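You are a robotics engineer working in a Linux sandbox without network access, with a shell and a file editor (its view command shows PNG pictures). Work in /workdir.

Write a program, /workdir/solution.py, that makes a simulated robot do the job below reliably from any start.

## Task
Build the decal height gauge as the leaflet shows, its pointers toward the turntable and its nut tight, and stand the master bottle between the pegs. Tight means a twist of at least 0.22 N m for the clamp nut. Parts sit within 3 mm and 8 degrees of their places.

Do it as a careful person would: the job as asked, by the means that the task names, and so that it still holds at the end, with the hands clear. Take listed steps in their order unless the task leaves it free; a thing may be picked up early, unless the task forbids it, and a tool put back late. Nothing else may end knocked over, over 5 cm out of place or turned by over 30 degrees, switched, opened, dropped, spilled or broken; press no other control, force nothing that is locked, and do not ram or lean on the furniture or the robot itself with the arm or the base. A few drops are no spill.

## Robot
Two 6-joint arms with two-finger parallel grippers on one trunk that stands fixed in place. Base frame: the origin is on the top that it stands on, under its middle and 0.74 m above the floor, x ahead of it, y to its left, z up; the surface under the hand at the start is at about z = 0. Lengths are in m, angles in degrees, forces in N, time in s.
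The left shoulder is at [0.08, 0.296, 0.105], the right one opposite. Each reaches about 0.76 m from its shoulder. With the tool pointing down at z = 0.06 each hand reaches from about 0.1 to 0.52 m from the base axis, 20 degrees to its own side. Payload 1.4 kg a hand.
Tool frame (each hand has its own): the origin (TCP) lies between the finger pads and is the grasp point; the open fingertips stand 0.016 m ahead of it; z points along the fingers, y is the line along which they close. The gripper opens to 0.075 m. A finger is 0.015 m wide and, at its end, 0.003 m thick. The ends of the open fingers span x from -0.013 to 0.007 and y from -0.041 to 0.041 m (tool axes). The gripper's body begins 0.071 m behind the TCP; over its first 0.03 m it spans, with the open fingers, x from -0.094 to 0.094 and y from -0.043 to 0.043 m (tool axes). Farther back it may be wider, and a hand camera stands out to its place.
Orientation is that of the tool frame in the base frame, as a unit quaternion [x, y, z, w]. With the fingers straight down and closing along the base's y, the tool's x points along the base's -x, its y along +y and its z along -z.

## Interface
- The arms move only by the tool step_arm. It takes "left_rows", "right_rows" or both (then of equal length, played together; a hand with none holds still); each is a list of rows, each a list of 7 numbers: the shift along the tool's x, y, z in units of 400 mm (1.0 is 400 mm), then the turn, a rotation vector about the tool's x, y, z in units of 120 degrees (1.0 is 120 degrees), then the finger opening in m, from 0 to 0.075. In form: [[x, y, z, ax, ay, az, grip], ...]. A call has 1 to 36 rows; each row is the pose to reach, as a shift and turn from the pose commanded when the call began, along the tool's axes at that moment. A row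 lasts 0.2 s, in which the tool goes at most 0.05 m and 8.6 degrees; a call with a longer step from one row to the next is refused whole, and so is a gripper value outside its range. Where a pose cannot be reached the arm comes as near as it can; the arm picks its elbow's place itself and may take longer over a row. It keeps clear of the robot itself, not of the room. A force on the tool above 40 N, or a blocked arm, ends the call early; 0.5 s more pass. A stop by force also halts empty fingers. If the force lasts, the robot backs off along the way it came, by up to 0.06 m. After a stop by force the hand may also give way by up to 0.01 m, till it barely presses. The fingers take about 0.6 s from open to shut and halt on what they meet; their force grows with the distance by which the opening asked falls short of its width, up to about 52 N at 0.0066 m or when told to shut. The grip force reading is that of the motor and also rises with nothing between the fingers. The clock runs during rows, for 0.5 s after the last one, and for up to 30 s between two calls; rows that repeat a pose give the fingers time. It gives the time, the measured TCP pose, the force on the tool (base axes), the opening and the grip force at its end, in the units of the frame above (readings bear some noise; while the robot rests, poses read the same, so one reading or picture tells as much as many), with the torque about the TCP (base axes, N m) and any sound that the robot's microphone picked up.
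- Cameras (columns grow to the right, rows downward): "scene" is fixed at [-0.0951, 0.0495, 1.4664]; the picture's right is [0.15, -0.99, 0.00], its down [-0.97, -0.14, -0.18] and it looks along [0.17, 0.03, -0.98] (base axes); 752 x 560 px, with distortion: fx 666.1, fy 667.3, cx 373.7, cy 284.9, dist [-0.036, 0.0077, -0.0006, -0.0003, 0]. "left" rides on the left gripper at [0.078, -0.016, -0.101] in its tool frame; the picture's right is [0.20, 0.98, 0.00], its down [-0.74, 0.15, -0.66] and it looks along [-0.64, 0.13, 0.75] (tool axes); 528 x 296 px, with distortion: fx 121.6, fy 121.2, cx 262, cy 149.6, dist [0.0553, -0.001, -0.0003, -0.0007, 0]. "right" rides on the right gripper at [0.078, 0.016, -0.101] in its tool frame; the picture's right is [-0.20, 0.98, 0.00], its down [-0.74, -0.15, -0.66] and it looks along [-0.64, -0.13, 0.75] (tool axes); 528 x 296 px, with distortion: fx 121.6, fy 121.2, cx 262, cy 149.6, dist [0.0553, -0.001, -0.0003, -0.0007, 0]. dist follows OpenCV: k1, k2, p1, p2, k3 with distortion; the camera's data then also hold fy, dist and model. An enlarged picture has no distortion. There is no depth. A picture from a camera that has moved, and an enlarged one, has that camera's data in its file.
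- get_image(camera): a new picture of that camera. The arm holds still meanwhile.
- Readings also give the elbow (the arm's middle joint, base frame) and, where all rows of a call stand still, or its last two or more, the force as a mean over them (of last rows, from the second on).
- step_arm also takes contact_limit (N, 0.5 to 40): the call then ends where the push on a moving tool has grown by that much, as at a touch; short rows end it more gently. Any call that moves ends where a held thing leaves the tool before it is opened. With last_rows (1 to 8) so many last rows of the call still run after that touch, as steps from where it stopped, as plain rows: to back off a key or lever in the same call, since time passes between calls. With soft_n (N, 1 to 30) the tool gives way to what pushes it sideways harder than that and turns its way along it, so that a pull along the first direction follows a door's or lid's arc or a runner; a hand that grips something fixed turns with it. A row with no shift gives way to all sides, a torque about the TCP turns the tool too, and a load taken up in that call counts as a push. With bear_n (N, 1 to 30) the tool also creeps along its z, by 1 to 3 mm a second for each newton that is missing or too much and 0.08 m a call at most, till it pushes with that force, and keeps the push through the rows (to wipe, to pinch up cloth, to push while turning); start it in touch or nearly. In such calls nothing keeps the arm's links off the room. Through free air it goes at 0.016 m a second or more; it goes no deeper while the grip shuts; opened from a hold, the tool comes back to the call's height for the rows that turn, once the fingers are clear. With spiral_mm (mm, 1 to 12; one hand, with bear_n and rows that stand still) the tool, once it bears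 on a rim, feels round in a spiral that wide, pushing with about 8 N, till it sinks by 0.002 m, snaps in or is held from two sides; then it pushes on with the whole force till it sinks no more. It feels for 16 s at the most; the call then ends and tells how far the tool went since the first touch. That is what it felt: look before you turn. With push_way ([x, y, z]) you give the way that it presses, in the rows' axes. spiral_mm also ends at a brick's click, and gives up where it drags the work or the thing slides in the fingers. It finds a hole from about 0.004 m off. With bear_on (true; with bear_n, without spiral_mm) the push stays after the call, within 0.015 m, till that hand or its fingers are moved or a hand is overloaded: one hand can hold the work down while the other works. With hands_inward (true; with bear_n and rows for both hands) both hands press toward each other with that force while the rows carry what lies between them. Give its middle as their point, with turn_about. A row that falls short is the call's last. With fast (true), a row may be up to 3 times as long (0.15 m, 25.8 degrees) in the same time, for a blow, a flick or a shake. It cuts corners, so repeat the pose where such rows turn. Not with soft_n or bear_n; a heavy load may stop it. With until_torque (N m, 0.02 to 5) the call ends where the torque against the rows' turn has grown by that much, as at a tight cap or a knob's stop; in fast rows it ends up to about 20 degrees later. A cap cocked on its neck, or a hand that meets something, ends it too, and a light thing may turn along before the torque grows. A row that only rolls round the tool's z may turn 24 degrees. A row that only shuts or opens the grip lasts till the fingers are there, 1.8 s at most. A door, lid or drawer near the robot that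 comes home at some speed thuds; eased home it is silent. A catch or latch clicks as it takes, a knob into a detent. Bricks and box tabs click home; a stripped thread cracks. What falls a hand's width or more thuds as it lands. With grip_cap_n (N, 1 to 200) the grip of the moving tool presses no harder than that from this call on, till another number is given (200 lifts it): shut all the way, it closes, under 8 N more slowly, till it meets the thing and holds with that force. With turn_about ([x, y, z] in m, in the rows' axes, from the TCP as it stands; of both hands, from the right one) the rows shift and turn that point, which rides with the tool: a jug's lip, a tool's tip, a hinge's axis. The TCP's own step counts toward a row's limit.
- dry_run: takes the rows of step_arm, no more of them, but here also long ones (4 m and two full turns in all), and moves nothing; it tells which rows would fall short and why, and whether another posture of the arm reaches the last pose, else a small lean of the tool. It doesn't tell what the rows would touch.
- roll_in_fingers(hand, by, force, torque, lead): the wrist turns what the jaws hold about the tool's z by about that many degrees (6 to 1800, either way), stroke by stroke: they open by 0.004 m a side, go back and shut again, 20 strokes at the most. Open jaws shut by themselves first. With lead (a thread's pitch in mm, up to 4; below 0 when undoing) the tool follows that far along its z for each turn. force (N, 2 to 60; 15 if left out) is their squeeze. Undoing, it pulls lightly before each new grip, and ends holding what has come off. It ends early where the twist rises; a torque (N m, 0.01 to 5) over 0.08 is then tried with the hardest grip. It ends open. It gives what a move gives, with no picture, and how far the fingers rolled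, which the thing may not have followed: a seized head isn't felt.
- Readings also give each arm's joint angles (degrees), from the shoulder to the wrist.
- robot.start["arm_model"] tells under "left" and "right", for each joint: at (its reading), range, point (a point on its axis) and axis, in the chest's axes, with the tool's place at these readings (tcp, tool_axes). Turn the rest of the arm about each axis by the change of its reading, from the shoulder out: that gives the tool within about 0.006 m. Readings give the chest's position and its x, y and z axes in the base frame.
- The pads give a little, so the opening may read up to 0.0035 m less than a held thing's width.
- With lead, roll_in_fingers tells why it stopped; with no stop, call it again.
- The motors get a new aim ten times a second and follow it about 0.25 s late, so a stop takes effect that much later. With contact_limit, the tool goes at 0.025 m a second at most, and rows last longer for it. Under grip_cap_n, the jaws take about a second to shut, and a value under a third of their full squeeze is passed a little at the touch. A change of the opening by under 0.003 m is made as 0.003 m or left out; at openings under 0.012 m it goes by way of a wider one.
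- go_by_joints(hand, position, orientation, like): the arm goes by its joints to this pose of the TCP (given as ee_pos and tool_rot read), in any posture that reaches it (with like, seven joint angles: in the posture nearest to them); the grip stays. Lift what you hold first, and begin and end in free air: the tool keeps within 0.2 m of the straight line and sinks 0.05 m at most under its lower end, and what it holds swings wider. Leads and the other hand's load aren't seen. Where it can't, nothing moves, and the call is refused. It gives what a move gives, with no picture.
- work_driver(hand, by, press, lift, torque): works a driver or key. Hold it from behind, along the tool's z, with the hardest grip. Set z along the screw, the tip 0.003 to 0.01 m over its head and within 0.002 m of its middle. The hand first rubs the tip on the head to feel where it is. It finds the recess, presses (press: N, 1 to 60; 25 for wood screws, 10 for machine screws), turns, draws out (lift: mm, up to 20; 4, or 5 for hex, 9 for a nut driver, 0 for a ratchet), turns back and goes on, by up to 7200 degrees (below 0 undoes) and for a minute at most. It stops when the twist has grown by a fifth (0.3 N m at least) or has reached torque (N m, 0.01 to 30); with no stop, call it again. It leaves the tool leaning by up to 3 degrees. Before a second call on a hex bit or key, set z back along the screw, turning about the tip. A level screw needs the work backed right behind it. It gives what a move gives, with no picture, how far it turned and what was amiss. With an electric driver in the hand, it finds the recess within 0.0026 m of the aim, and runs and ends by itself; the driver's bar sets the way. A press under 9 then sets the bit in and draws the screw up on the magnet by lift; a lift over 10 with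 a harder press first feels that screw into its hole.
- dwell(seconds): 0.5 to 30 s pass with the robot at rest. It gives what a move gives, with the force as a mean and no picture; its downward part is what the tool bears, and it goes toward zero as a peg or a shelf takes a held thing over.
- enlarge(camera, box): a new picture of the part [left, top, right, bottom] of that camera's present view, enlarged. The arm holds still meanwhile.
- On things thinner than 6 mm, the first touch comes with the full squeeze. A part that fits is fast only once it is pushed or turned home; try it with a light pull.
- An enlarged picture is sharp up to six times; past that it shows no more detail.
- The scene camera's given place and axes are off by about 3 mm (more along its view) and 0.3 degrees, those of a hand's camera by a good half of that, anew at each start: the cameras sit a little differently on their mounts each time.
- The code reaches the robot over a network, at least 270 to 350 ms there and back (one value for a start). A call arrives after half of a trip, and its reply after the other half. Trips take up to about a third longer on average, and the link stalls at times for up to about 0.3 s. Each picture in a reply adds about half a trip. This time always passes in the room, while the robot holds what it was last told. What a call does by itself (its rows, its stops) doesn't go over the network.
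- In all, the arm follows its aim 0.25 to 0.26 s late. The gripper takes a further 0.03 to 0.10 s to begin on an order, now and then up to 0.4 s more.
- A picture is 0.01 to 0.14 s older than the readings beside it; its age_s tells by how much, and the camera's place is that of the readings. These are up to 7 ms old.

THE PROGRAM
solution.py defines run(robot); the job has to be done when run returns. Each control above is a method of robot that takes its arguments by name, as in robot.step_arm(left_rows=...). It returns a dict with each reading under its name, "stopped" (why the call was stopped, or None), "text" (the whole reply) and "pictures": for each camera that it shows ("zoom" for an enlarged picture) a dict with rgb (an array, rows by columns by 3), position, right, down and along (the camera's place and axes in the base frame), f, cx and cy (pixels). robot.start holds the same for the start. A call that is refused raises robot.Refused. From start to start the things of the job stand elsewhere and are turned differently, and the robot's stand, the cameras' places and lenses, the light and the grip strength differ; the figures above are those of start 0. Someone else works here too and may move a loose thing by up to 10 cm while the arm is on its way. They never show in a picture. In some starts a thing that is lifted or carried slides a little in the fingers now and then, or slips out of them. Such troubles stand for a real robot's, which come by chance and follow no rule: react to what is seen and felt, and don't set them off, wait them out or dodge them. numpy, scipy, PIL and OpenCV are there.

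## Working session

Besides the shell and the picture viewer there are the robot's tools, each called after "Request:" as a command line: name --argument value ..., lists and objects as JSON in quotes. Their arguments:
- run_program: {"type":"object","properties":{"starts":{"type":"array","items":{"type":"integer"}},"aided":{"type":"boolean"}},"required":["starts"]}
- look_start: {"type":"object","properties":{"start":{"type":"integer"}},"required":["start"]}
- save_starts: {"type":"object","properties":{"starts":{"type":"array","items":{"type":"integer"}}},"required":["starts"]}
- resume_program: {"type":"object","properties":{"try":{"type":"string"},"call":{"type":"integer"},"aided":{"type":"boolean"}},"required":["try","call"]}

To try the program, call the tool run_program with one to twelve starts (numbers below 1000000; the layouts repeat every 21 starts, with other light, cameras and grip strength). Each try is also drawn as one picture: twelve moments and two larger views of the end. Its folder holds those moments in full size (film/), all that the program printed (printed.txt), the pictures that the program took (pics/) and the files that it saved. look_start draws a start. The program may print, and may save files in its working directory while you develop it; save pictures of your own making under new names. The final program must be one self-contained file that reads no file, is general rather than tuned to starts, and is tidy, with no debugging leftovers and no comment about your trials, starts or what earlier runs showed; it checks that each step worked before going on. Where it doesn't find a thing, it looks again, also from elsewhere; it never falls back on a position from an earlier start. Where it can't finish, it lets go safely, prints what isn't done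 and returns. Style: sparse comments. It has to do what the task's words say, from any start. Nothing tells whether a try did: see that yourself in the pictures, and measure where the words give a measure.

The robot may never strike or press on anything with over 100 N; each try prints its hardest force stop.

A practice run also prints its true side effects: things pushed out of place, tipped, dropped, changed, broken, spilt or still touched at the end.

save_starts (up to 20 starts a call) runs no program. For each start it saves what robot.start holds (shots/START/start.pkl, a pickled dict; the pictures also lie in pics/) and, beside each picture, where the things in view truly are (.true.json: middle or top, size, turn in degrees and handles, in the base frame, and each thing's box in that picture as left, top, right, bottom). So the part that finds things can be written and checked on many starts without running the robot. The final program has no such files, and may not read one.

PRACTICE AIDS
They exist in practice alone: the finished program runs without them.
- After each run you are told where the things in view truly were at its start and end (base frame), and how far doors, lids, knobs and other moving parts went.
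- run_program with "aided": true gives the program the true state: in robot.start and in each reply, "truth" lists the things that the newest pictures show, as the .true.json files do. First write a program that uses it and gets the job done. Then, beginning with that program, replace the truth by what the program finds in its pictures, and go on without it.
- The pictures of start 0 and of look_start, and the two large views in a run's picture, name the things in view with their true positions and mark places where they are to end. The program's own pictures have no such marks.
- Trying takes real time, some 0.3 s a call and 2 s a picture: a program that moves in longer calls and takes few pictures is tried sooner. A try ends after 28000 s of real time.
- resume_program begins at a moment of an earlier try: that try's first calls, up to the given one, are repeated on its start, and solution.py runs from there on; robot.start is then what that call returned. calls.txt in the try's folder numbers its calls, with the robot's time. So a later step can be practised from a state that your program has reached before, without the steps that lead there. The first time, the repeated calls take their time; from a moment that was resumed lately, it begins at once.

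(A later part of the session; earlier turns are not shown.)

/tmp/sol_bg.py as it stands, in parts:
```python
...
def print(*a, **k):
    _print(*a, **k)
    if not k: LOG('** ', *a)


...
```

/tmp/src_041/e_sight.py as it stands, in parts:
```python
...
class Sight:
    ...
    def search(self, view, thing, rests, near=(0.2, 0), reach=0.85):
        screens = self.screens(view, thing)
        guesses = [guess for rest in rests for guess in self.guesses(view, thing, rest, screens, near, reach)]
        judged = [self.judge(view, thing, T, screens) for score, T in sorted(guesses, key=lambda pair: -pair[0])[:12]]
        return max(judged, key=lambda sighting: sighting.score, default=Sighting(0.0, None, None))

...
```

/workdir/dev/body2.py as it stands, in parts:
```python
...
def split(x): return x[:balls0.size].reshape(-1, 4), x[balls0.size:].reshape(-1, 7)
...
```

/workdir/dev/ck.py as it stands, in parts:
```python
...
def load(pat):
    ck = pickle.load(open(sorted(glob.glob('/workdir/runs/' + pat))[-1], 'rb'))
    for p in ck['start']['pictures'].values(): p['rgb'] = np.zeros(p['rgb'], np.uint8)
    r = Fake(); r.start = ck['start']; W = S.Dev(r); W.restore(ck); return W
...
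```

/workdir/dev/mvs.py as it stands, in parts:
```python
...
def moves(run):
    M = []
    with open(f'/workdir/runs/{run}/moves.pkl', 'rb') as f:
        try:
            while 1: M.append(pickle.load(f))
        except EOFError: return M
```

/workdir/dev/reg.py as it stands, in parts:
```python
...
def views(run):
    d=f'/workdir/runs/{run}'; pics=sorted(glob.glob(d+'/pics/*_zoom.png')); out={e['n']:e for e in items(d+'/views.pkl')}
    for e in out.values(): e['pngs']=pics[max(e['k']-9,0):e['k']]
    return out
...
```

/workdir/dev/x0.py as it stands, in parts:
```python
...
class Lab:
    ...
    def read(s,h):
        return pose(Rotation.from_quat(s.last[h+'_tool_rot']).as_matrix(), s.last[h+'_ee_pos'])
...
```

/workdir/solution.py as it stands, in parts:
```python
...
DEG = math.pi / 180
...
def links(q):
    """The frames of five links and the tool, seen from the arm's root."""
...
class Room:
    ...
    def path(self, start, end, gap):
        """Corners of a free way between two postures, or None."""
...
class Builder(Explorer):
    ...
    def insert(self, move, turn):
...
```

```bash
cd /workdir; cat src/j_build.py
```

```text
from i_job import *
# ---
STUD_TOP, SQUARE_TOP = 0.206, 0.179  # Above the column's foot.
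THREAD = 0.007  # Where the nut meets the thread, above its home.
HOVER = 0.004


class Builder(Explorer):
    """Takes the parts to their seats."""

    def __init__(self, robot):
        super().__init__(robot)
        plate, cross, column, spindle = self.plate, self.things['cross'], self.things['column'], shift(SPINDLE * MM)
        self.seats = {'bush': Station(spindle @ shift(z=0.012), plate, 0.022),
                      'bearing': Station(spindle @ shift(z=0.012), plate, 0.022),
                      'cross': Station(spindle @ shift(z=0.023) @ spin(45 * DEG), plate, 0.011),
                      'column': Station(shift(SOCKET * MM, 0, 0.013), plate, 0.019),
                      'bottle': Station(shift(z=0.014), cross, 0.016)}
        for name, turn in zip(PEGS, QUARTERS):
            self.seats[name] = Station(turn @ shift(PEG_CIRCLE * MM, 0, 0.003), cross, 0.011)
        z = 0.024
        for name in STACK + ['washer']:
            self.seats[name] = Station(shift(z=z), column, STUD_TOP - z, True)
            z += KINDS[name].height
        self.home, self.tight = Station(shift(z=z), column), False
        self.seats['nut'] = Station(shift(z=z + THREAD), column, STUD_TOP - z - THREAD, True)

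    @staticmethod
    def tool_for(arm, T):
        """The pose of the tool that brings what it holds to T."""
        return T @ inv(arm.load.pose) @ arm.pose

    def jostle(self, station):
        """The cross turns and rocks at a touch, and the column has play in its socket."""
        cross, seat = self.things['cross'], self.seats['cross'].local
        if station.parent is cross:
            level = shift(*(cross.local - seat)[:2, 3]) @ seat @ spin(yaw_of(inv(seat) @ cross.local))
            cross.attach(self.plate, level, spread((0.25, 0.25, 0.15), (0.2, 0.2, 3)))
        if station.threaded:
            station.parent.loosen(spread(0, (0.3, 0.3, 0.7)))

    def still_there(self, arm, thing, spot):
        """Looks from a hand that has come over a part whether its plan for that spot still holds."""
        was = thing.pose
        seen = [self.look(arm, [thing], spot, radius)[0] for radius in (0.1, 0.02 + min(thing.kind.shape.radius, 0.04))]
        if not any(seen):
            thing.refuted.append(thing.middle)
            thing.misses = 1
        return not self.catch_up() and any(seen) and norm(apply(thing.pose @ inv(was), spot) - spot) < 0.012

    @staticmethod
    def take_hold(arm, thing, stance):
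        """Closed jaws centre a part and square it up; they leave how far in it sits and its pitch as they were."""
        felt = inv(arm.fingers.pose) @ thing.pose @ stance.tool
        off, pitch = (apply(felt, PAD) - PAD) * [1, 0, 1], rotvec(felt[:3, :3])[1]
        doubt = 1 + 6 * norm(rotvec(stance.slant[:3, :3]))
        thing.attach(arm.fingers, shift(*PAD + off) @ spin(pitch, 1) @ shift(*-PAD) @ inv(stance.tool),
                     spread((0.8 * doubt, 0.2, 0.8 * doubt), (0.4, doubt, 0.4)), PAD)
        thing.play, arm.load, arm.payload = spread((4, 0.3, 4), (1, 6, 1)), thing, thing.kind.weight

    def pick(self, thing, move):
        """Takes a part up; False if it turns out to be elsewhere."""
        arm, stance = move.arm, move.pick

        def grasp(height=0.0):
            return shift(z=height) @ thing.pose @ stance.tool @ stance.slant @ inv(arm.fingers.local)

        self.travel(arm, arm.solve(grasp(stance.rise)), stance.opening)
        if not self.still_there(arm, thing, apply(grasp(), PAD)):
            return False
        ahead, arm.exit, arm.span = grasp()[:3, 2] * [1, 1, 0], grasp(stance.rise), move.grip.width
        back = shift(*ahead / (norm(ahead) + 1e-9) * max(move.grip.ahead, -0.004))
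        if max(norm((T - back @ arm.exit)[:2, 3]) for T in (arm.pose, arm.aimed_pose)) > 2.5 * MM:
            arm.glide(back @ arm.exit)
        if not arm.glide(back @ grasp(HOVER)) or norm((arm.pose - arm.aimed_pose)[:3, 3]) > 0.012:
            raise Trouble(f'the hand met something over the {thing.name}')
        self.look(arm, [thing] if thing.kind.height < 0.1 else [], apply(grasp(), PAD), 0.012 + min(thing.kind.shape.radius, 0.04))
        for attempt, allowed in enumerate((1.4, 1.8, 2.5, 4.5)):
            done = arm.glide(grasp(), 0.012, free=attempt > 0, fine=attempt > 1)
            miss = inv(grasp() @ shift(*PAD)) @ arm.pose @ shift(*PAD)
            if done and norm(miss[:3, 3]) < allowed * MM and norm(rotvec(miss[:3, :3])) < 2 * DEG:
                break
        else:
            raise Trouble(f'the hand met something beside the {thing.name}')
        before = arm.pose
        arm.set_grip(0.0)
        if not arm.holds:
            arm.set_grip(stance.opening)
            thing.loosen(thing.play)
            raise Trouble(f'the fingers did not close on the {thing.name}')
        self.take_hold(arm, thing, stance)
        if not arm.glide(shift(z=stance.rise) @ before, 0.04) or not arm.holds:
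            raise Trouble(f'the {thing.name} did not come up')
        arm.exit = None
        return True

    def draw_near(self, thing, pull):
        """Shifts a part that no hand can grip where it is."""
        arm = pull.arm

        def tool(height, way=0.0):
            return shift(*thing.pose[:3, 3] + way + height * EZ) @ pull.tool @ inv(arm.fingers.local)

        self.travel(arm, arm.solve(tool(0.025)), 0.0)
        if not self.still_there(arm, thing, thing.middle):
            return
        arm.exit = tool(0.025)
        for attempt in range(2):
            arm.glide(tool(0.009))
            self.look(arm, [thing], thing.middle, 0.04)
        arm.glide(tool(-MM), 0.012, free=False)
        arm.glide(tool(-MM, pull.way), 0.025, free=False)
        gone = (arm.pose - tool(0.0))[:3, 3] * [1, 1, 0]
        arm.exit = tool(0.025, gone)
        self.settle(thing, shift(*gone) @ thing.pose, 30)
        self.leave(arm)
        self.look_for(thing, thing.middle)

    def line_up(self, arm, station, turn):
        """Brings the held part right over the mouth of its station."""
        thing, height = arm.load, station.depth + HOVER
        focus = [thing] + [station.parent] * (station.parent not in (None, self.plate))
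        for attempt in range(6):
            foot = station.at(height)[:3, 3]
            size = min(thing.kind.shape.radius, 0.045) + 0.014 + 0.15 * (thing.kind.height > 0.1)
            middle = foot + [0, 0, 0.3 * thing.kind.height * (thing.kind.height > 0.1)]
            self.look(arm, focus, middle, 0.11 if attempt == 0 else size)
            if thing.kind.height > 0.1 and station.parent:
                self.look(arm, focus, foot, 0.04 + thing.kind.shape.high[0])
            miss = inv(station.at(height) @ turn) @ thing.pose
            off, askew = norm(miss[:3, 3] * [1, 1, 0.3]), norm(rotvec(miss[:3, :3]))
            if attempt and off < (1.3 + 2 * (station.parent is None)) * MM and askew < 1.5 * DEG:
                return
            if not arm.glide(self.tool_for(arm, station.at(height) @ turn), 0.035) or not arm.holds:
                raise Trouble(f'the {thing.name} could not be lined up')

    def sink(self, arm, station, turn, height):
        """Lowers the held part to a height over its seat, working it about if it catches; tells whether it got there."""
        thing = arm.load
        for radius in (0, 2 * MM, 3.5 * MM):
            if radius:
                lightly = station.at(max(height, station.height_of(thing.pose) - 3 * MM)) @ turn
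                circle = [twist([radius * math.cos(a), radius * math.sin(a), 0, 0, 0, 20 * radius * math.sin(2 * a)])
                          for a in np.arange(24) * math.pi / 10]
                arm.slide(arm.solve(self.tool_for(arm, lightly @ np.array(circle))), calm=0)
            done = arm.glide(self.tool_for(arm, station.at(height) @ turn), 0.03, free=False)
            self.jostle(station)
            if not arm.holds:
                raise Trouble(f'the {thing.name} left the fingers')
            if not done or station.height_of(thing.pose) < max(height + 2.5 * MM, (4 if station.parent else 10) * MM):
                return done
        return False

    def insert(self, move, turn):
        arm, station = move.arm, move.station
        end = move.place.short or -MM
        mouths = [station.depth, station.depth - STUD_TOP + SQUARE_TOP][:1 + station.threaded]
        for attempt in range(3):
            self.line_up(arm, station, turn)
            if all(self.sink(arm, station, turn, height) for height in [h - 0.006 for h in mouths if h - 0.008 > end] + [end]):
                return
            arm.glide(shift(z=station.depth + HOVER - station.height_of(arm.load.pose)) @ arm.pose, 0.03, free=False)
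        raise Trouble(f'the {arm.load.name} does not go home')

    def cross_error(self, arm):
        cross = self.things['cross']
        seen = self.look(arm, [cross], cross.middle, 0.065)[0]
        return yaw_of(inv(self.seats['cross'].at(0)) @ cross.pose) if seen else 0.0

    def square_cross(self, arm):
        """Turns the cross back to its bearing by the peg that a hand still holds in it."""
        cross = self.things['cross']
        for attempt in range(2):
            error, seat = self.cross_error(arm), self.seats['cross'].at(0)
            if abs(error) < 2.2 * DEG:
                return
            arm.glide(seat @ spin(-error) @ inv(seat) @ arm.aimed_pose, 0.01, free=False)
            cross.attach(self.plate, cross.local @ spin(-error), spread((0.3, 0.3, 0.15), (0.2, 0.2, 2)))

    def release(self, move, turn):
        arm, station, thing = move.arm, move.station, move.arm.load
        T = thing.pose
        arm.set_grip(move.place.opening)
        arm.load, arm.payload = None, 0.0
        if station.parent:
            self.put_on(thing, station, station.local)
        else:
            self.settle(thing, shift(*(T - station.local @ turn)[:2, 3]) @ station.local @ turn, 2)

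    @staticmethod
    def put_on(thing, station, local):
        turnable = bool(thing.kind.folds)
        thing.attach(station.parent, local, spread((0.5, 0.5, 2), (0.7, 0.7, 1.2 * turnable)))
        thing.known, thing.misses, thing.play = True, 0, spread((1, 1, 6), (3, 3, 5 * turnable))

    def leave(self, arm):
        """Takes a hand straight back to where it left the free air."""
        if arm.exit is not None:
            way_out, arm.exit = arm.exit, None
            arm.glide(way_out, free=False) if arm.load else arm.follow([arm.line(way_out, 12)], pace=0.4)

    def accept(self, thing):
        """Takes a part as fitted if it sits level and all the way down."""
        station, turnable = self.seats[thing.name], bool(thing.kind.folds)
        height = station.height_of(thing.pose)
        if height < 3 * MM and norm((inv(station.at(0)) @ thing.pose)[:2, 2]) < 6 * DEG:
            thing.attach(station.parent, shift(z=-height * (thing.name != 'nut')) @ thing.local,
                         spread((0.3, 0.3, 0.15), (0.2, 0.2, 0.8 * turnable)))
            thing.placed, thing.play = True, spread(0.3, (0.5, 0.5, 4 * turnable))

    def find_on_seat(self, view, thing, least):
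        """Searches the whole way onto its seat for a part, as it may have stuck there."""
        station, screens = self.seats[thing.name], self.screens(view, thing)
        best = max((self.judge(view, thing, station.at(z), screens, True) for z in np.arange(0, station.depth + 0.004, 0.004)),
                   key=lambda sighting: sighting.score)
        if best.score > least:
            self.put_on(thing, station, inv(station.parent.pose) @ best.pose @ twist(best.fit.motion))
            self.accept(thing)
        return best.score > least

    def find(self, view, thing, *where):
        due = thing.trace is not None and thing.name == next((name for name in ORDER if not self.things[name].placed), None)
        return 1.0 if due and self.find_on_seat(view, thing, 0.55) else super().find(view, thing, *where)

    def check_seat(self, arm, thing, seen=()):
        """Looks whether a part that was let go at its seat sits there; else, how far it got."""
        station = self.seats[thing.name]
        self.jostle(station)
        if any([*seen, *self.look(arm, [thing], station.at(0.01)[:3, 3], min(thing.kind.shape.radius, 0.05) + 0.02)]):
            self.accept(thing)
        else:
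            view = self.glance(arm.camera, station.at(station.depth / 2)[:3, 3], 0.03 + station.depth / 2 + thing.kind.height)
            thing.known = False
            self.track_all(view)
            if not self.find_on_seat(view, thing, 0.4):
                self.settle(thing, station.at(0), 30)
                thing.misses = 1
        if not thing.placed:
            raise Trouble(f'the {thing.name} is not on its seat')

    def place(self, move):
        arm, station, thing = move.arm, move.station, move.arm.load
        turn = move.place.tool @ inv(move.pick.tool)
        aside = self.plate.pose[:3, 0] * 0.02 * (station is self.seats['bottle'])
        self.travel(arm, arm.solve(self.tool_for(arm, shift(*aside) @ station.at(move.place.rise) @ turn)))
        try:
            self.insert(move, turn)
            if thing.name in PEGS and station.parent:
                self.square_cross(arm)
        finally:
            arm.exit = shift(z=move.place.rise - station.height_of(thing.pose)) @ arm.pose
        self.release(move, turn)
        seen = self.look(arm, [thing], station.at(0.01)[:3, 3], min(thing.kind.shape.radius, 0.05) + 0.02)
        self.leave(arm)
        if station.parent:
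            self.check_seat(arm, thing, seen)
        if thing.placed and thing.name == PEGS[-1] and abs(self.cross_error(arm)) > 4.5 * DEG:
            thing.placed = False
            raise Trouble('the cross has turned')

    def put_down(self, arm):
        """Puts what a hand holds on a free place of the bench."""
        thing, room, moves = arm.load, Room(self, arm), []
        key, held = (grip(arm.span / MM, 0), 0), Stance(0.0, inv(thing.local))
        for rest in thing.kind.rests:
            stations = free_stations(self, room, thing, rest)
            for station, places in zip(stations, stances(room, thing.kind, stations, {key: held.tool})):
                move = best_move(arm, {key: held}, places, station)
                moves.append(move._replace(cost=move.cost + 5 * (not stands(rest))))
        if cheapest(moves).cost == math.inf:
            raise Trouble(f'no place to put the {thing.name} down')
        self.place(cheapest(moves))

    def regain(self, arm):
        """After a mishap: gets the hand free and finds out what became of the part that it held."""
        thing = arm.load
        if thing is None or arm.holds:
            return self.leave(arm)
        station, T = self.seats[thing.name], thing.pose
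        arm.load, arm.payload = None, 0.0
        arm.set_grip(arm.span + 2 * SPARE)
        self.settle(thing, T, 30)
        thing.misses = 1
        self.leave(arm)
        if (station.parent.placed or station.parent is self.plate) and norm((T - station.at(0))[:2, 3]) < 0.008:
            self.put_on(thing, station, station.local)
            self.check_seat(arm, thing)

    def find_again(self, thing):
        """Makes sure that a part, and all that stands tall and loose, is where it is believed to be."""
        self.catch_up()
        for other in self.known():
            if other is thing or other.name in ('bottle', 'column') and not other.placed:
                self.track_all(self.glance(self.scene, other.middle, 0.2))
        self.catch_up()
        self.survey([other for other in self.missing() if other is thing or other.kind.height > 0.03])
        self.survey([thing])
        if not thing.known:
            raise Defeat(f'the {thing.name} is nowhere to be seen')

    def source_of(self, thing):
        T, seat = thing.pose, self.seats[thing.name]
        if thing.parent:
            return Station(T, None, max(seat.depth - seat.height_of(T), 0.0), seat.threaded)
        depths = [fixture.kind.height - T[2, 3] for fixture in map(self.things.get, ('rack', 'holder'))
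                  if fixture.known and clearance(T[:3, 3] + MM * EZ, fixture.pose, fixture.kind.solids) < 0]
        return Station(T, None, max(depths, default=0.0))

    def next_step(self, thing):
        """The part to handle next for the sake of this one, and how: itself, or one that is in its way."""
        source, seat = self.source_of(thing), self.seats[thing.name]
        step = Planner(self, thing, source).plan(seat)
        if thing.kind.two_sided and not stands(thing.pose):
            flipped = Station(thing.pose @ shift(z=thing.kind.height) @ spin(math.pi, 0))
            other = Planner(self, thing, flipped).plan(seat)
            if other.cost < step.cost:
                self.settle(thing, flipped.local, 3)
                source, step = flipped, other
        near = [other for other in self.known() if other.name in ORDER and other.parent is None and other is not thing
                and min(norm((other.middle - T[:3, 3])[:2]) for T in (thing.pose, seat.at(0))) < 0.08 + 1.2 * other.kind.height]
        near.sort(key=lambda other: -other.kind.height)
        for count, other in enumerate(near if step.cost > 12 else (), 1):
            if Planner(self, thing, source, near[:count]).plan(seat).cost < step.cost - 5:
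                aside = Planner(self, other, self.source_of(other)).move_aside()
                if aside.cost < 10:
                    return other, aside
        if step.cost == math.inf:
            for other in (thing, *near):
                other.witness = self.scene.pose[:3, 3] if other.parent is None else None
            raise Trouble(f'no hand can take the {thing.name} to its seat')
        return thing, step

    def advance(self, thing):
        self.find_again(thing)
        if thing.placed:
            return
        part, step = self.next_step(thing)
        arm, pulls = step.arm, isinstance(step, Pull)
        postures = [step.angles] if pulls else np.linspace(step.pick.angles, step.place.angles, 4)
        self.park(arm.other, postures)
        arm.shunned.append(postures[0])
        if pulls:
            return self.draw_near(part, step)
        if self.pick(part, step):
            arm.shunned[-1] = postures[-1]
            self.place(step)
        arm.shunned.pop()

    def fit_part(self, thing):
        mishap = False
        for arm in self.arms:
            arm.shunned = []
        for attempt in range(16):
            try:
                for arm in self.arms if mishap else ():
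                    self.regain(arm)
                    if arm.load:
                        self.put_down(arm)
                mishap = False
                if not thing.placed:
                    self.advance(thing)
            except Trouble as trouble:
                print(trouble)
                mishap = True
            if thing.placed:
                return
        raise Defeat(f'the {thing.name} could not be fitted')
```

```bash
cd /workdir; cat src/k_nut.py; cat build.py; cat dev/w.py
```

```text
from j_build import *
# ---
TWIST = 0.42  # N m beyond the joints' friction; well over what counts as tight.
NUT_GAP = 0.052


class Fitter(Builder):
    """Screws the nut down. The wrist cannot stand upright that high, so the whole hand swings about the stud."""

    def widest_swing(self, nut):
        """The arm, its grasp and the turns about the stud, clockwise, of the longest free stroke."""
        yaws, swings = np.arange(360, -360, -6) * DEG, []
        for arm in self.arms:
            room = Room(self, arm, alone=True)
            for (hold, tilt), tool in grasps(nut.kind, np.eye(4)).items():
                angles = arm.solve(self.home.at(0.01) @ spin(yaws) @ tool)
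                free = (arm.leeway(angles) > 5 * DEG) & (np.abs(angles[:, 4]) < 60 * DEG) & (0 < tilt < 55 * DEG)
                if free.any():
                    free[free] = room.gaps(angles[free], NUT_GAP, None, True) > 0.003
                steps = np.flatnonzero(free)
                stroke = max(np.split(steps, np.flatnonzero(np.diff(steps) > 1) + 1), key=len)
                if len(stroke) > 7:
                    swings.append((len(stroke) - 15 * norm(nut.middle - arm.origin[:3, 3]) - 3 * tilt, arm, tool, yaws[stroke]))
        if not swings:
            raise Trouble('no hand can turn the nut')
        return max(swings, key=lambda swing: swing[0])[1:]

    @staticmethod
    def twist_on(arm):
        """The clockwise torque about the stud that the motors read."""
        force, torque = (np.array(arm.reply[arm.hand + key]) for key in ('_force', '_ft_torque'))
        return torque[2] - np.cross(arm.pose[:3, :3] @ PAD, force)[2]

    def tighten(self):
        nut, heights, idle = self.things['nut'], [], []
        arm, tool, yaws = self.widest_swing(nut)

        def poses(yaw, above=0.0):
            return self.home.at(self.home.height_of(nut.pose) + above) @ spin(yaw) @ tool @ inv(arm.fingers.local)

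        def turned():
            return middle + wrap(yaw_of(inv(self.home.at(0) @ spin(middle)) @ arm.fingers.pose @ inv(tool)))

        def swing(to, grip, press=0.0, **options):
            shares = np.linspace(0, 1, int(abs(to - turned()) / (6.2 * DEG)) + 2)
            return arm.sweep(arm.solve(poses(turned() + (to - turned()) * shares, -press * shares)), grip, **options)

        def measure():
            nut.loosen(spread((0.1, 0.1, 0.7), (0.3, 0.3, 0)))
            if self.look(arm, [nut], nut.middle - [0, 0, 0.005], 0.03)[0]:
                heights.append(self.home.height_of(nut.pose))

        def inch_on():
            """Turns on in small steps; True once the twist is reached."""
            friction = np.clip(np.median(idle), 0.08, 0.25) if idle else 0.15
            for yaw in np.arange(turned() - 4 * DEG, yaws[-1], -4 * DEG):
                arm.play(arm.aims_for(arm.solve(poses(np.full(2, yaw)))))
                if self.twist_on(arm) > friction + TWIST:
                    return True
            return False

        middle, arm.span = yaws.mean(), nut.kind.grips[0].width
        self.park(arm.other, arm.solve(poses(yaws[::3], 0.02)))
        self.travel(arm, arm.solve(poses(middle, 0.025)), NUT_GAP)
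        self.look(arm, [nut], nut.middle, 0.05)
        arm.exit = poses(middle, 0.025)
        arm.glide(poses(middle))
        for stroke in range(20 + int(4 * math.pi * THREAD / 0.00125 / np.ptp(yaws))):
            swing(yaws[0], NUT_GAP)
            measure()
            stalled = len(heights) > 3 and heights[-4] - heights[-1] < 0.3 * MM
            free = swing(yaws[-1], 0.0, 0.005 if stalled else 0.002, until_torque=0.25)
            if not arm.holds:
                raise Trouble('the fingers missed the nut')
            if free:
                idle.append(self.twist_on(arm))
            elif inch_on():
                if self.home.height_of(nut.pose) < 1.5 * MM:
                    break
                swing(yaws[0], 0.0)
        else:
            raise Trouble('the nut does not come tight')
        twist = self.twist_on(arm)
        # Tightening drags the column and its pointers to the end of their play; this brings them back.
        swing(turned() + 4.5 * DEG, 0.0)
        arm.set_grip(NUT_GAP)
        swing(middle, NUT_GAP)
        self.leave(arm)
        self.tight = True
        print(f'nut tightened; the motors read {twist:.2f} N m')

    def clamp(self):
        for attempt in range(3):
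            try:
                return self.tighten()
            except Trouble as trouble:
                print(trouble)
                for arm in self.arms:
                    if arm.exit is not None:
                        arm.set_grip(NUT_GAP)
                        self.leave(arm)
        raise Defeat('the nut could not be tightened')

    def build(self):
        if not self.plate.known:
            self.get_ready()
            self.calibrate()
            self.survey([self.things[name] for name in ORDER + ['leaflet']])
        for name in ORDER:
            if name == 'bottle' and not self.tight:
                self.clamp()
            if not self.things[name].placed:
                self.fit_part(self.things[name])

    def stand_back(self):
        for arm in self.arms:
            try:
                self.leave(arm)
                if arm.load:
                    self.put_down(arm)
            except Trouble as trouble:
                print(trouble)
            if not arm.load and self.plate.known:
                self.park(arm)


def run(robot):
    fitter = Fitter(robot)
    try:
        fitter.build()
    except (Trouble, Defeat, robot.Refused) as trouble:
        print(trouble)
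    fitter.stand_back()
    undone = [name for name in ORDER if not fitter.things[name].placed] + ['tightening the nut'] * (not fitter.tight)
    print('not done: ' + ', '.join(undone) if undone else 'done')
import glob,sys
parts=[]
for f in sorted(glob.glob('/workdir/src/[a-z]_*.py'))+sys.argv[1:]:
    s=open(f).read()
    if '# ---\n' in s: s=s.split('# ---\n',1)[1]
    parts.append(s.strip('\n'))
open('/workdir/solution.py','w').write('\n\n\n'.join(parts)+'\n')
import os, pickle, glob, time, traceback, types
STOP = None
KN = {'bronze bush': 'bush', 'thrust bearing': 'bearing', 'turntable cross': 'cross', 'centring peg': 'peg', 'square column': 'column',
      'thick washer': 'washer', 'clamp nut': 'nut', 'master bottle': 'bottle'}
np.set_printoptions(precision=1, suppress=True, linewidth=200)


class Spy:
    k = 0

    def __init__(self, robot):
        self.r, self.start, self.Refused, self.n, self.t, self.truth = robot, robot.start, robot.Refused, 0, robot.start['time_s'], None

    def __getattr__(self, name):
        def call(**kw):
            self.n += 1
            r = getattr(self.r, name)(**kw)
            self.t = r.get('time_s', self.t)
            if r.get('pictures'): self.truth = r.get('truth'); self.k += 1
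            odd = [l for l in r['text'].split('\n') if 'sound' in l.lower() or 'reach' in l or 'heard' in l]
            if r.get('stopped') or odd: LOG('  !!', name, r.get('stopped'), odd)
            return r
        return call


def LOG(*a):
    with open('log.txt', 'a') as f: print(f'{SPY.n:4d} {SPY.t:6.1f}', *a, file=f)


_print = print
def print(*a, **k):
    _print(*a, **k)
    if not k: LOG('** ', *a)


def overlay(W, view):
    im = np.ascontiguousarray(view.rgb[..., ::-1]); eye = inv(view.camera.pose)
    for t in W.known():
        f = view.cache.get(t.name)
        if f is None: continue
        o = Outline(view, t.kind.shape, eye @ t.pose, W.screens(view, t))
        for p in view.pixels(apply(eye @ t.pose, o.P))[::2]:
            cv2.circle(im, tuple(np.round(p * 16).astype(int).tolist()), 6, (0, 255, 255) if f.score >= SEEN else (0, 0, 255), -1, cv2.LINE_AA, 4)
    return im


class Dev(Fitter):
    def twist_on(self, arm):
        r = arm.reply; n = inv(self.home.at(0)) @ arm.pose @ shift(*PAD); tw = Fitter.twist_on(arm)
        LOG(f'  nut h {self.home.height_of(self.things["nut"].pose) * 1000:.2f} pad', n[:3, 3] * 1000, f'yaw {math.atan2(n[1, 1], n[0, 1]) / DEG:.1f} gap {arm.gap * 1000:.1f} tw {tw:.2f}')
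        return tw

    def clamp(self):
        self.save('clamp'); LOG('== clamp'); super().clamp()

    def frames(self):
        out = {'scene': self.scene, **self.things}
        for a in self.arms: out.update({a.hand + 'root': a.root, a.hand + 'cam': a.camera, a.hand + 'fing': a.fingers, a.hand: a})
        return out

    def save(self, tag):
        F = self.frames(); names = {id(v): k for k, v in F.items()}; st = {}
        for k, f in F.items():
            d = {n: v for n, v in vars(f).items() if n not in ('belief', 'robot', 'other', 'kind', 'cached', 'camera', 'fingers', 'root', 'reply')}
            for n in ('parent', 'load'):
                if d.get(n) is not None: d[n] = names[id(d[n])]
            st[k] = d
        start = {k: v for k, v in self.first.items() if k != 'pictures'}
        start['pictures'] = {k: {**p, 'rgb': p['rgb'].shape} for k, p in self.first['pictures'].items()}
        pickle.dump(dict(st=st, tight=self.tight, x=self.belief.x, P=self.belief.P.astype(np.float64), start=start, n=SPY.n), open(f'ck_{SPY.n:04d}_{tag.replace(" ", "_")}.pkl', 'wb'))

    def restore(self, ck):
        self.tight = ck.get('tight', False); F = self.frames(); self.belief.x, self.belief.P = ck['x'], ck['P']
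        for k, d in ck['st'].items():
            for n, v in d.items():
                if n in ('low', 'high', 'ball_links', 'ball_places', 'radii'): continue
                setattr(F[k], n, F[v] if n in ('parent', 'load') and v is not None else v)

    def true_pose(self, thing):
        best = None
        for t in SPY.truth or ():
            if KN.get(t['name'], t['name']) == thing.name.rstrip(' 1234'):
                yaw = t['yaw'] * DEG; p = np.array([*t['centre'][:2], t['foot_top_z'][0]])
                if 'pointer' in thing.name: yaw += np.pi; p[:2] -= 0.0245 * np.array([np.cos(yaw), np.sin(yaw)])
                if thing.name == 'cross': yaw += np.pi / 4
                if best is None or norm(p - thing.pose[:3, 3]) < norm(best[0] - thing.pose[:3, 3]): best = p, yaw, t['tilt']
        return best

    def track_all(self, view, focus=()):
        t0 = time.process_time(); dbt = self.doubtful(); out = super().track_all(view, focus); txt = []
        txt += [f'{t.name} DROPPED' for t in dbt if not t.known] + [f'{t.name} sure' for t in dbt if t.known and t.witness is None]
        for t in self.known():
            f = view.cache.get(t.name)
            if f is not None and (t in focus or t is self.plate or (f.score < SEEN and f.share > 0.5)):
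                tp = self.true_pose(t); e = ''
                if tp is not None and t in focus: e = f' e={(t.pose[:3, 3] - tp[0]) * 1000}' + (f'y{wrap(yaw_of(t.pose) - tp[1], 2 * np.pi / t.kind.folds) / DEG:.1f}' if t.kind.folds else '') + f't{tp[2]:.0f}'
                txt.append(f'{t.name} {f.score:.2f}/{f.share:.1f}{e}')
        fs = [view.cache[s].score for s in FINGERS.values() if view.cache.get(s)]
        LOG(f'    see {view.camera.name} z{view.f / view.camera.focal[0]:.1f}', '; '.join(txt), f'fing {np.round(fs, 2).tolist()}' if fs else '', f'{time.process_time() - t0:.1f}s')
        with open('views.pkl', 'ab') as f: pickle.dump(dict(n=SPY.n, k=SPY.k, cam=view.camera.name, f=view.f, centre=view.centre, eye=view.camera.pose, poses={t.name: t.pose for t in self.known()}, truth=SPY.truth, arms=[(a.fingers.pose, a.gap) for a in self.arms]), f)
        os.makedirs('ov', exist_ok=True); cv2.imwrite(f'ov/{SPY.n:04d}.jpg', overlay(self, view), [1, 88])
        return out

    def find(self, view, thing, *a):
        ok = super().find(view, thing, *a)
        if ok: LOG('    found', thing.name, thing.pose[:3, 3] * 1000, f'up {thing.pose[2, 2]:.1f} score {ok:.2f}')
        return ok

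    def fit_part(self, thing):
        self.save(thing.name); LOG('==', thing.name)
        if thing.name == STOP: raise Trouble('dev stop')
        return super().fit_part(thing)

    def pick(self, thing, move):
        LOG(f' pick {thing.name} {move.arm.hand} grip {thing.kind.grips.index(move.grip)} tilt {math.acos(-(thing.pose @ move.pick.tool)[2, 2]) / DEG:.0f} slant {norm(rotvec(move.pick.slant[:3, :3])) / DEG:.0f} cost {move.cost:.1f} short {move.place.short * 1000:.0f}', 'relay' * (move.station.parent is None))
        return super().pick(thing, move)

    def draw_near(self, thing, pull):
        LOG(f' pull {thing.name} {pull.arm.hand} cost {pull.cost:.1f}', pull.way * 1000); return super().draw_near(thing, pull)

    def next_step(self, thing):
        t0 = time.process_time()
        try: return super().next_step(thing)
        finally: LOG(f'  planned in {time.process_time() - t0:.1f}s')

    def take_hold(self, arm, thing, stance):
        super().take_hold(arm, thing, stance); d = thing.local @ stance.tool
        LOG(f'  held gap {arm.gap * 1000:.1f} off', (apply(d, PAD) - PAD) * 1000, rotvec(d[:3, :3]) / DEG)

    def sink(self, arm, station, turn, height):
        m = inv(station.at(0) @ turn) @ arm.load.pose; ok = super().sink(arm, station, turn, height); n = inv(station.at(0) @ turn) @ arm.load.pose
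        LOG(f'  sink to {height * 1000:.1f}: from', m[:3, 3] * 1000, rotvec(m[:3, :3]) / DEG, 'got', n[:3, 3] * 1000, rotvec(n[:3, :3]) / DEG, ok, 'F', arm.reply[arm.hand + '_force'])
        return ok

    def travel(self, arm, angles, grip=None):
        t0 = time.process_time()
        super().travel(arm, angles, grip); LOG(f'  travel {arm.hand}', arm.q / DEG, f'{time.process_time() - t0:.1f}s')


_glide = Arm.glide
def glide(self, T, speed=0.035, free=True, fine=False):
    ok = _glide(self, T, speed, free, fine); d = inv(T) @ self.pose
    if free or not self.load: LOG('   glide err', (self.pose - T)[:3, 3] * 1000, f'{norm(rotvec(d[:3, :3])) / DEG:.1f} pay {self.payload:.1f} droop', self.droop / DEG, 'F', self.reply[self.hand + '_force'])
    return ok
Arm.glide = glide


_play = Arm.play
def play(self, aims, grip=None, **o):
    q0, a0 = self.q.copy(), self.aim.copy(); ok = _play(self, aims, grip, **o)
    with open('moves.pkl', 'ab') as f: pickle.dump(dict(n=SPY.n, hand=self.hand, q0=q0, a0=a0, aims=np.array(aims), q=self.q, pay=self.payload, held=bool(self.load), ok=ok, F=self.reply[self.hand + '_force'], M=self.reply[self.hand + '_ft_torque']), f)
    return ok
Arm.play = play
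def run(robot):
    global SPY
    SPY = Spy(robot); ck = None
    if os.path.exists('/workdir/resume.txt') and robot.start['time_s'] > 0:
        ck = pickle.load(open(glob.glob('/workdir/runs/' + open('/workdir/resume.txt').read().strip())[0], 'rb'))
        for p in ck['start']['pictures'].values(): p['rgb'] = np.zeros(p['rgb'], np.uint8)
        SPY.start, SPY.n = ck['start'], ck['n']
    W = Dev(SPY); W.first = SPY.start
    if ck:
        W.restore(ck)
        for a in W.arms: a.sure = False; a.droop = np.array([0, 0.2, 0.2, 0, 0, 0]) * DEG
    try:
        W.build(); print('DONE')
    except Exception as e:
        LOG(traceback.format_exc()); print(repr(e))
    W.save('end')
    W.stand_back()
```

```bash
cd /workdir; ls runs/041_start2014; cat > /tmp/yawstat.py <<'E'
import pickle,glob,numpy as np
for d in sorted(glob.glob('/workdir/runs/04[01]_start*')+glob.glob('/workdir/runs/038_start*')):
    V=[]
    try:
        with open(d+'/views.pkl','rb') as f:
            while 1:
                try: V.append(pickle.load(f))
                except EOFError: break
    except Exception as e: print(d,e); continue
    log=open(d+'/log.txt').read()
    if 'DONE' not in log: continue
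    import re
    nc=int(re.search(r'(\d+) +[\d.]+ == clamp',log).group(1)); nb=int(re.search(r'(\d+) +[\d.]+ == bottle',log).group(1))
    def state(upto):
        S={}
        for v in V:
            if v['n']>upto: break
            for t in v['truth'] or (): S[t['name']]=t
        return S
    out=[]
    for upto in (nc+8,10**6):
        S=state(upto); pl=[k for k in S if 'plate' in k][0]; py=S[pl]['yaw']
        w=lambda a,p:(a+p/2)%p-p/2
        out.append('col %5.1f '%w(S['square column']['yaw']-py,90)+' '.join('%5.1f'%w(S[c+' pointer']['yaw']-py,180) for c in ('yellow','green','orange','purple')))
    print(d[-14:],' | '.join(out), 'cross %.1f'%w(S['turntable cross']['yaw']-py,90))
E
python /tmp/yawstat.py
```

```text
calls.txt
ck_0066_bush.pkl
ck_0088_bearing.pkl
ck_0112_cross.pkl
ck_0138_peg_1.pkl
ck_0164_peg_2.pkl
ck_0188_peg_3.pkl
ck_0212_peg_4.pkl
ck_0241_column.pkl
ck_0270_yellow_spacer.pkl
ck_0293_yellow_pointer.pkl
ck_0335_green_spacer.pkl
ck_0357_green_pointer.pkl
ck_0379_orange_spacer.pkl
ck_0401_orange_pointer.pkl
ck_0442_purple_spacer.pkl
ck_0466_purple_pointer.pkl
ck_0490_washer.pkl
ck_0511_nut.pkl
ck_0531_clamp.pkl
ck_0607_bottle.pkl
ck_0637_end.pkl
film
film.png
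log.txt
moves.pkl
ov
pics
printed.txt
solution.py
views.pklTraceback (most recent call last):
  File "/tmp/yawstat.py", line 22, in <module>
    S=state(upto); pl=[k for k in S if 'plate' in k][0]; py=S[pl]['yaw']
                      ~~~~~~~~~~~~~~~~~~~~~~~~~~~~~~^^^
IndexError: list index out of range
```

```bash
cd /workdir; python - <<'E'
import pickle
V=[]
with open('runs/041_start2014/views.pkl','rb') as f:
    while 1:
        try: V.append(pickle.load(f))
        except EOFError: break
for t in V[0]['truth']: print(t['name'],t['centre'],t['yaw'],t['tilt'])
print([ (t['name'],t['yaw']) for t in V[-1]['truth']])
E
```

```text
bronze bush [0.385, -0.178, 0.011] -107.0 0
thrust bearing [0.426, -0.007, 0.006] -118.0 0
turntable cross [0.525, 0.056, 0.007] -81.0 0
centring peg [0.38, 0.203, 0.017] -90.0 0
centring peg [0.38, 0.158, 0.017] -90.0 0
centring peg [0.38, 0.113, 0.017] -90.0 0
centring peg [0.38, 0.068, 0.017] -90.0 0
square column [0.481, -0.507, 0.103] 29.0 0
yellow spacer [0.465, -0.24, 0.008] -7.0 0
yellow pointer [0.225, -0.318, 0.006] 156.0 0
green spacer [0.322, -0.298, 0.014] 157.0 0
green pointer [0.24, -0.418, 0.006] 177.0 0
orange spacer [0.183, -0.121, 0.023] -25.0 0
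orange pointer [0.341, -0.355, 0.006] -177.0 0
purple spacer [0.483, -0.428, 0.01] -10.0 0
purple pointer [0.273, -0.495, 0.006] 148.0 0
[('bronze bush', -89.0), ('thrust bearing', -118.0), ('turntable cross', -178.0), ('centring peg', -135.0), ('centring peg', -134.0), ('centring peg', -118.0), ('centring peg', -103.0), ('square column', 93.0), ('yellow spacer', -9.0), ('yellow pointer', -84.0), ('green spacer', 114.0), ('green pointer', -87.0), ('orange spacer', -98.0), ('orange pointer', -88.0), ('purple spacer', 21.0), ('purple pointer', -92.0)]
```

```bash
cd /workdir; sed -i "s/S=state(upto); pl=.*$/S=state(upto); T=V[-1]['poses']['plate']; py=np.degrees(np.arctan2(T[1,0],T[0,0]))/" /tmp/yawstat.py; python /tmp/yawstat.py
```

```text
/038_start1013 col   1.1   2.1   1.1   1.1   1.1 | col   2.1   3.1   3.1   1.1  -1.9 cross 1.1
/038_start1028 col  -3.0  -2.0  -2.0  -3.0  -2.0 | col   2.0   3.0   3.0   1.0  -2.0 cross 0.0
/038_start1049 col  -1.6  -1.6  -1.6  -1.6  -1.6 | col   3.4   3.4   3.4   2.4  -1.6 cross 0.4Traceback (most recent call last):
  File "/tmp/yawstat.py", line 13, in <module>
    nc=int(re.search(r'(\d+) +[\d.]+ == clamp',log).group(1)); nb=int(re.search(r'(\d+) +[\d.]+ == bottle',log).group(1))
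           ^^^^^^^^^^^^^^^^^^^^^^^^^^^^^^^^^^^^^^^^^^^^^^
AttributeError: 'NoneType' object has no attribute 'group'
```

```bash
cd /workdir; sed -i "s/if 'DONE' not in log: continue/if 'DONE' not in log or '== clamp' not in log: continue/" /tmp/yawstat.py; sed -i "s#glob.glob('/workdir/runs/038_start\*')#glob.glob('/workdir/runs/03[68]_start*')#" /tmp/yawstat.py; python /tmp/yawstat.py
```

```text
/036_start1005 col  -2.0  -3.0  -2.0  -2.0  -2.0 | col   2.0   2.0   2.0   1.0  -2.0 cross 1.0
/036_start1019 col  -2.0  -4.0  -2.0  -2.0  -3.0 | col   3.0   1.0   2.0   1.0  -2.0 cross -0.0
/036_start1022 col  -1.7  -1.7   0.3  -2.7  -1.7 | col   2.3   2.3   4.3   1.3  -1.7 cross -0.7
/036_start1031 col  -2.8  -2.8  -2.8  -2.8  -2.8 | col   3.2   2.2   2.2   2.2  -1.8 cross -1.8
/036_start1043 col  -2.2  -3.2  -3.2  -3.2  -3.2 | col   2.8   1.8   1.8   0.8  -2.2 cross -0.2
/036_start1047 col  -1.8  -2.8  -3.8  -1.8  -1.8 | col   2.2   1.2   0.2   1.2  -1.8 cross 2.2
/038_start1013 col   1.1   2.1   1.1   1.1   1.1 | col   2.1   3.1   3.1   1.1  -1.9 cross 1.1
/038_start1028 col  -3.0  -2.0  -2.0  -3.0  -2.0 | col   2.0   3.0   3.0   1.0  -2.0 cross 0.0
/038_start1049 col  -1.6  -1.6  -1.6  -1.6  -1.6 | col   3.4   3.4   3.4   2.4  -1.6 cross 0.4
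s/038_start123 col  -1.4  -1.4  -1.4  -1.4  -1.4 | col   2.6   2.6   2.6   1.6  -1.4 cross 1.6
/038_start2000 col   0.1   2.1   0.1   0.1   0.1 | col   2.1   2.1   1.1  -0.9  -1.9 cross 0.1
/038_start2001 col  -2.0  -3.0  -3.0  -3.0  -2.0 | col   2.0   1.0   1.0   1.0  -2.0 cross -2.0
/038_start2002 col  -3.0  -3.0  -2.0  -4.0  -4.0 | col   3.0   2.0   3.0   1.0  -1.0 cross -1.0
/038_start2004 col  -2.0  -3.0  -3.0  -3.0  -3.0 | col   2.0   2.0   2.0   1.0  -2.0 cross -1.0
/038_start2005 col  -1.8  -2.8  -2.8  -1.8  -2.8 | col   3.2   2.2   2.2   1.2  -1.8 cross -0.8
/038_start2006 col  -1.9  -3.9  -3.9  -2.9  -2.9 | col   2.1   0.1   0.1   1.1  -1.9 cross -0.9
/040_start1058 col   0.1   0.1   0.1   0.1   0.1 | col   2.1   2.1   2.1   1.1  -1.9 cross 0.1
/041_start2007 col  -2.1  -2.1  -1.1  -2.1  -3.1 | col   1.9   1.9   2.9   0.9  -2.1 cross -1.1
/041_start2008 col  -2.9  -2.9  -2.9  -2.9  -2.9 | col   3.1   3.1   3.1   1.1  -1.9 cross -0.9
/041_start2009 col  -1.9  -1.9  -2.9  -1.9  -2.9 | col   2.1   2.1   2.1   1.1  -1.9 cross 1.1
/041_start2010 col  -3.1  -3.1  -3.1  -3.1  -3.1 | col   1.9   1.9   1.9   0.9  -2.1 cross -0.1
/041_start2011 col  -1.9  -2.9  -2.9  -2.9  -3.9 | col   2.1   2.1   2.1   1.1  -1.9 cross 1.1
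/041_start2013 col  -1.7  -3.7  -0.7  -1.7  -1.7 | col   2.3   0.3   2.3   1.3  -1.7 cross 0.3
/041_start2014 col  -2.1   1.9  -2.1  -2.1  -4.1 | col   2.9   5.9   2.9   1.9  -2.1 cross 1.9
/041_start2015 col  -1.8  -1.8  -1.8  -1.8  -1.8 | col   3.2   3.2   3.2   1.2  -1.8 cross 1.2
/041_start2016 col  -2.3  -2.3  -2.3  -2.3  -1.3 | col   1.7   1.7   0.7  -0.3  -2.3 cross -1.3
/041_start2017 col  -1.9  -0.9  -1.9  -1.9  -1.9 | col   2.1   2.1   2.1   1.1  -1.9 cross -1.9
/041_start2018 col  -2.1  -3.1  -2.1  -3.1  -3.1 | col   1.9   0.9   1.9   0.9  -2.1 cross -1.1
```

```bash
cd /workdir; cat dev/mvs.py | head -30; grep -B8 -A3 "nut tightened" runs/041_start2014/log.txt | cut -c1-200; grep -n -A3 "^6[0-9][0-9]\|^59" runs/041_start2014/calls.txt | sed -n 1,20p | cut -c1-200
```

```text
import pickle
def moves(run):
    M = []
    with open(f'/workdir/runs/{run}/moves.pkl', 'rb') as f:
        try:
            while 1: M.append(pickle.load(f))
        except EOFError: return M
 596 1493.8     see right z5.6 nut 0.85/0.9 fing [0.92, 0.8] 0.1s
 597 1500.2   nut h 0.01 pad [-0.7  1.1 15. ] yaw -35.2 gap 35.0 tw 0.16
 599 1505.3     see right z5.5 nut 0.85/0.8 fing [0.92, 0.81] 0.1s
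 600 1512.4   !! step_arm stopped in row 17 (right hand): the torque grew by the amount asked; the commanded pose is now the measured one []
 601 1513.7   nut h -0.42 pad [-0.4  2.1 14.4] yaw -16.0 gap 34.0 tw 0.31
 602 1515.0   nut h -0.42 pad [ 0.5  1.8 14.8] yaw -19.5 gap 34.0 tw 0.46
 603 1516.3   nut h -0.42 pad [ 0.5  1.7 14.5] yaw -23.4 gap 34.0 tw 0.52
 603 1516.3   nut h -0.42 pad [ 0.5  1.7 14.5] yaw -23.4 gap 34.0 tw 0.52
 607 1523.9 **  nut tightened; the motors read 0.52 N m
 607 1523.9 == bottle
 608 1523.9     see scene z2.8 plate 0.84/0.4  0.2s
 608 1523.9   planned in 0.4s
59:59 82.2 s enlarge
60-60 82.7 s enlarge
61-61 83.2 s enlarge
62-62 83.8 s enlarge
--
590:590 1471.5 s enlarge
591:591 1477.4 s step_arm
592:592 1482.5 s step_arm
593:593 1482.8 s enlarge
594:594 1488.7 s step_arm
595:595 1493.8 s step_arm
596:596 1494.2 s enlarge
597:597 1500.2 s step_arm
598:598 1505.3 s step_arm
599:599 1505.7 s enlarge
600:600 1512.4 s step_arm
601:601 1513.7 s step_arm
602:602 1515.0 s step_arm
603:603 1516.3 s step_arm
604:604 1517.8 s step_arm
```

```bash
cd /workdir; python build.py dev/w.py; cd dev; cat > bs.py <<'E'
import sys,glob,re; sys.path.insert(0,'/workdir')
from solution import *
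from mvs import moves
for d in sorted(glob.glob('/workdir/runs/041_start*')):
    log=open(d+'/log.txt').read(); n=int(re.search(r'(\d+) +[\d.]+ \*\*  nut tight',log).group(1))
    M=[m for m in moves(d.split('/')[-1]) if n-6<=m['n']<=n-2]
    def yaw(q): T=links(q)[5]; return math.atan2(T[1,1],T[0,1])/DEG
    print(d[-4:],M[0]['hand'],' | '.join(f"aim {yaw(m['aims'][-1])-yaw(M[2]['q']):5.1f} q {yaw(m['q'])-yaw(M[2]['q']):5.1f} M {m['M'][2]:5.2f}" for m in M[1:]))
E
OMP_NUM_THREADS=1 PYTHONPATH=.:$PYTHONPATH python bs.py
```

```text
2007 right aim   0.5 q   4.1 M  0.48 | aim  -3.4 q   0.0 M  0.55 | aim   4.8 q   4.1 M -0.11 | aim   4.8 q   5.7 M -0.04Traceback (most recent call last):
  File "/workdir/dev/bs.py", line 8, in <module>
    print(d[-4:],M[0]['hand'],' | '.join(f"aim {yaw(m['aims'][-1])-yaw(M[2]['q']):5.1f} q {yaw(m['q'])-yaw(M[2]['q']):5.1f} M {m['M'][2]:5.2f}" for m in M[1:]))
    ~~~~~^^^^^^^^^^^^^^^^^^^^^^^^^^^^^^^^^^^^^^^^^^^^^^^^^^^^^^^^^^^^^^^^^^^^^^^^^^^^^^^^^^^^^^^^^^^^^^^^^^^^^^^^^^^^^^^^^^^^^^^^^^^^^^^^^^^^^^^^^^^^^^^^^^^^^^^
  File "/workdir/solution.py", line 2436, in print
    if not k: LOG('** ', *a)
              ~~~^^^^^^^^^^^
  File "/workdir/solution.py", line 2430, in LOG
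    with open('log.txt', 'a') as f: print(f'{SPY.n:4d} {SPY.t:6.1f}', *a, file=f)
                                             ^^^
NameError: name 'SPY' is not defined. Did you mean: 'Spy'?
```

```bash
cd /workdir/dev; sed -i 's/^from mvs import moves/from mvs import moves\nfrom builtins import print/' bs.py; OMP_NUM_THREADS=1 PYTHONPATH=.:$PYTHONPATH python bs.py
```

```text
2007 right aim   0.5 q   4.1 M  0.48 | aim  -3.4 q   0.0 M  0.55 | aim   4.8 q   4.1 M -0.11 | aim   4.8 q   5.7 M -0.04
2008 left aim  -0.3 q   3.9 M  0.47 | aim  -4.2 q   0.0 M  0.55 | aim   4.7 q   4.9 M -0.06 | aim   4.7 q   6.2 M  0.00
2009 left aim   0.2 q   3.7 M  0.46 | aim  -3.8 q   0.0 M  0.51 | aim   5.0 q   4.1 M -0.11 | aim   5.0 q   5.5 M -0.05
2010 left aim  -0.0 q   3.4 M  0.45 | aim  -4.0 q   0.0 M  0.51 | aim   4.6 q   4.0 M -0.06 | aim   4.6 q   5.6 M -0.01
2011 right aim  -0.8 q   3.8 M  0.46 | aim  -4.7 q   0.0 M  0.54 | aim   4.7 q   4.3 M -0.10 | aim   4.7 q   5.6 M -0.05
2013 right aim   0.6 q   3.6 M  0.47 | aim  -3.5 q   0.0 M  0.55 | aim   5.0 q   4.0 M -0.09 | aim   5.0 q   5.6 M -0.06
2014 right aim   0.4 q   4.0 M  0.43 | aim  -3.8 q   0.0 M  0.50 | aim   5.0 q   5.0 M -0.06 | aim   5.0 q   6.0 M -0.06
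2015 left aim  -0.4 q   3.7 M  0.51 | aim  -4.4 q   0.0 M  0.62 | aim   5.2 q   4.6 M -0.06 | aim   5.2 q   6.1 M -0.06
2016 left aim  -0.5 q   3.4 M  0.50 | aim  -4.5 q   0.0 M  0.57 | aim   4.7 q   3.9 M -0.12 | aim   4.7 q   5.3 M -0.01
2017 left aim  -0.1 q   3.7 M  0.48 | aim  -4.1 q   0.0 M  0.52 | aim   4.7 q   4.1 M -0.11 | aim   4.7 q   5.6 M -0.03
2018 left aim  -0.7 q   3.6 M  0.47 | aim  -4.7 q   0.0 M  0.54 | aim   5.0 q   4.6 M -0.12 | aim   5.0 q   5.9 M -0.04
```

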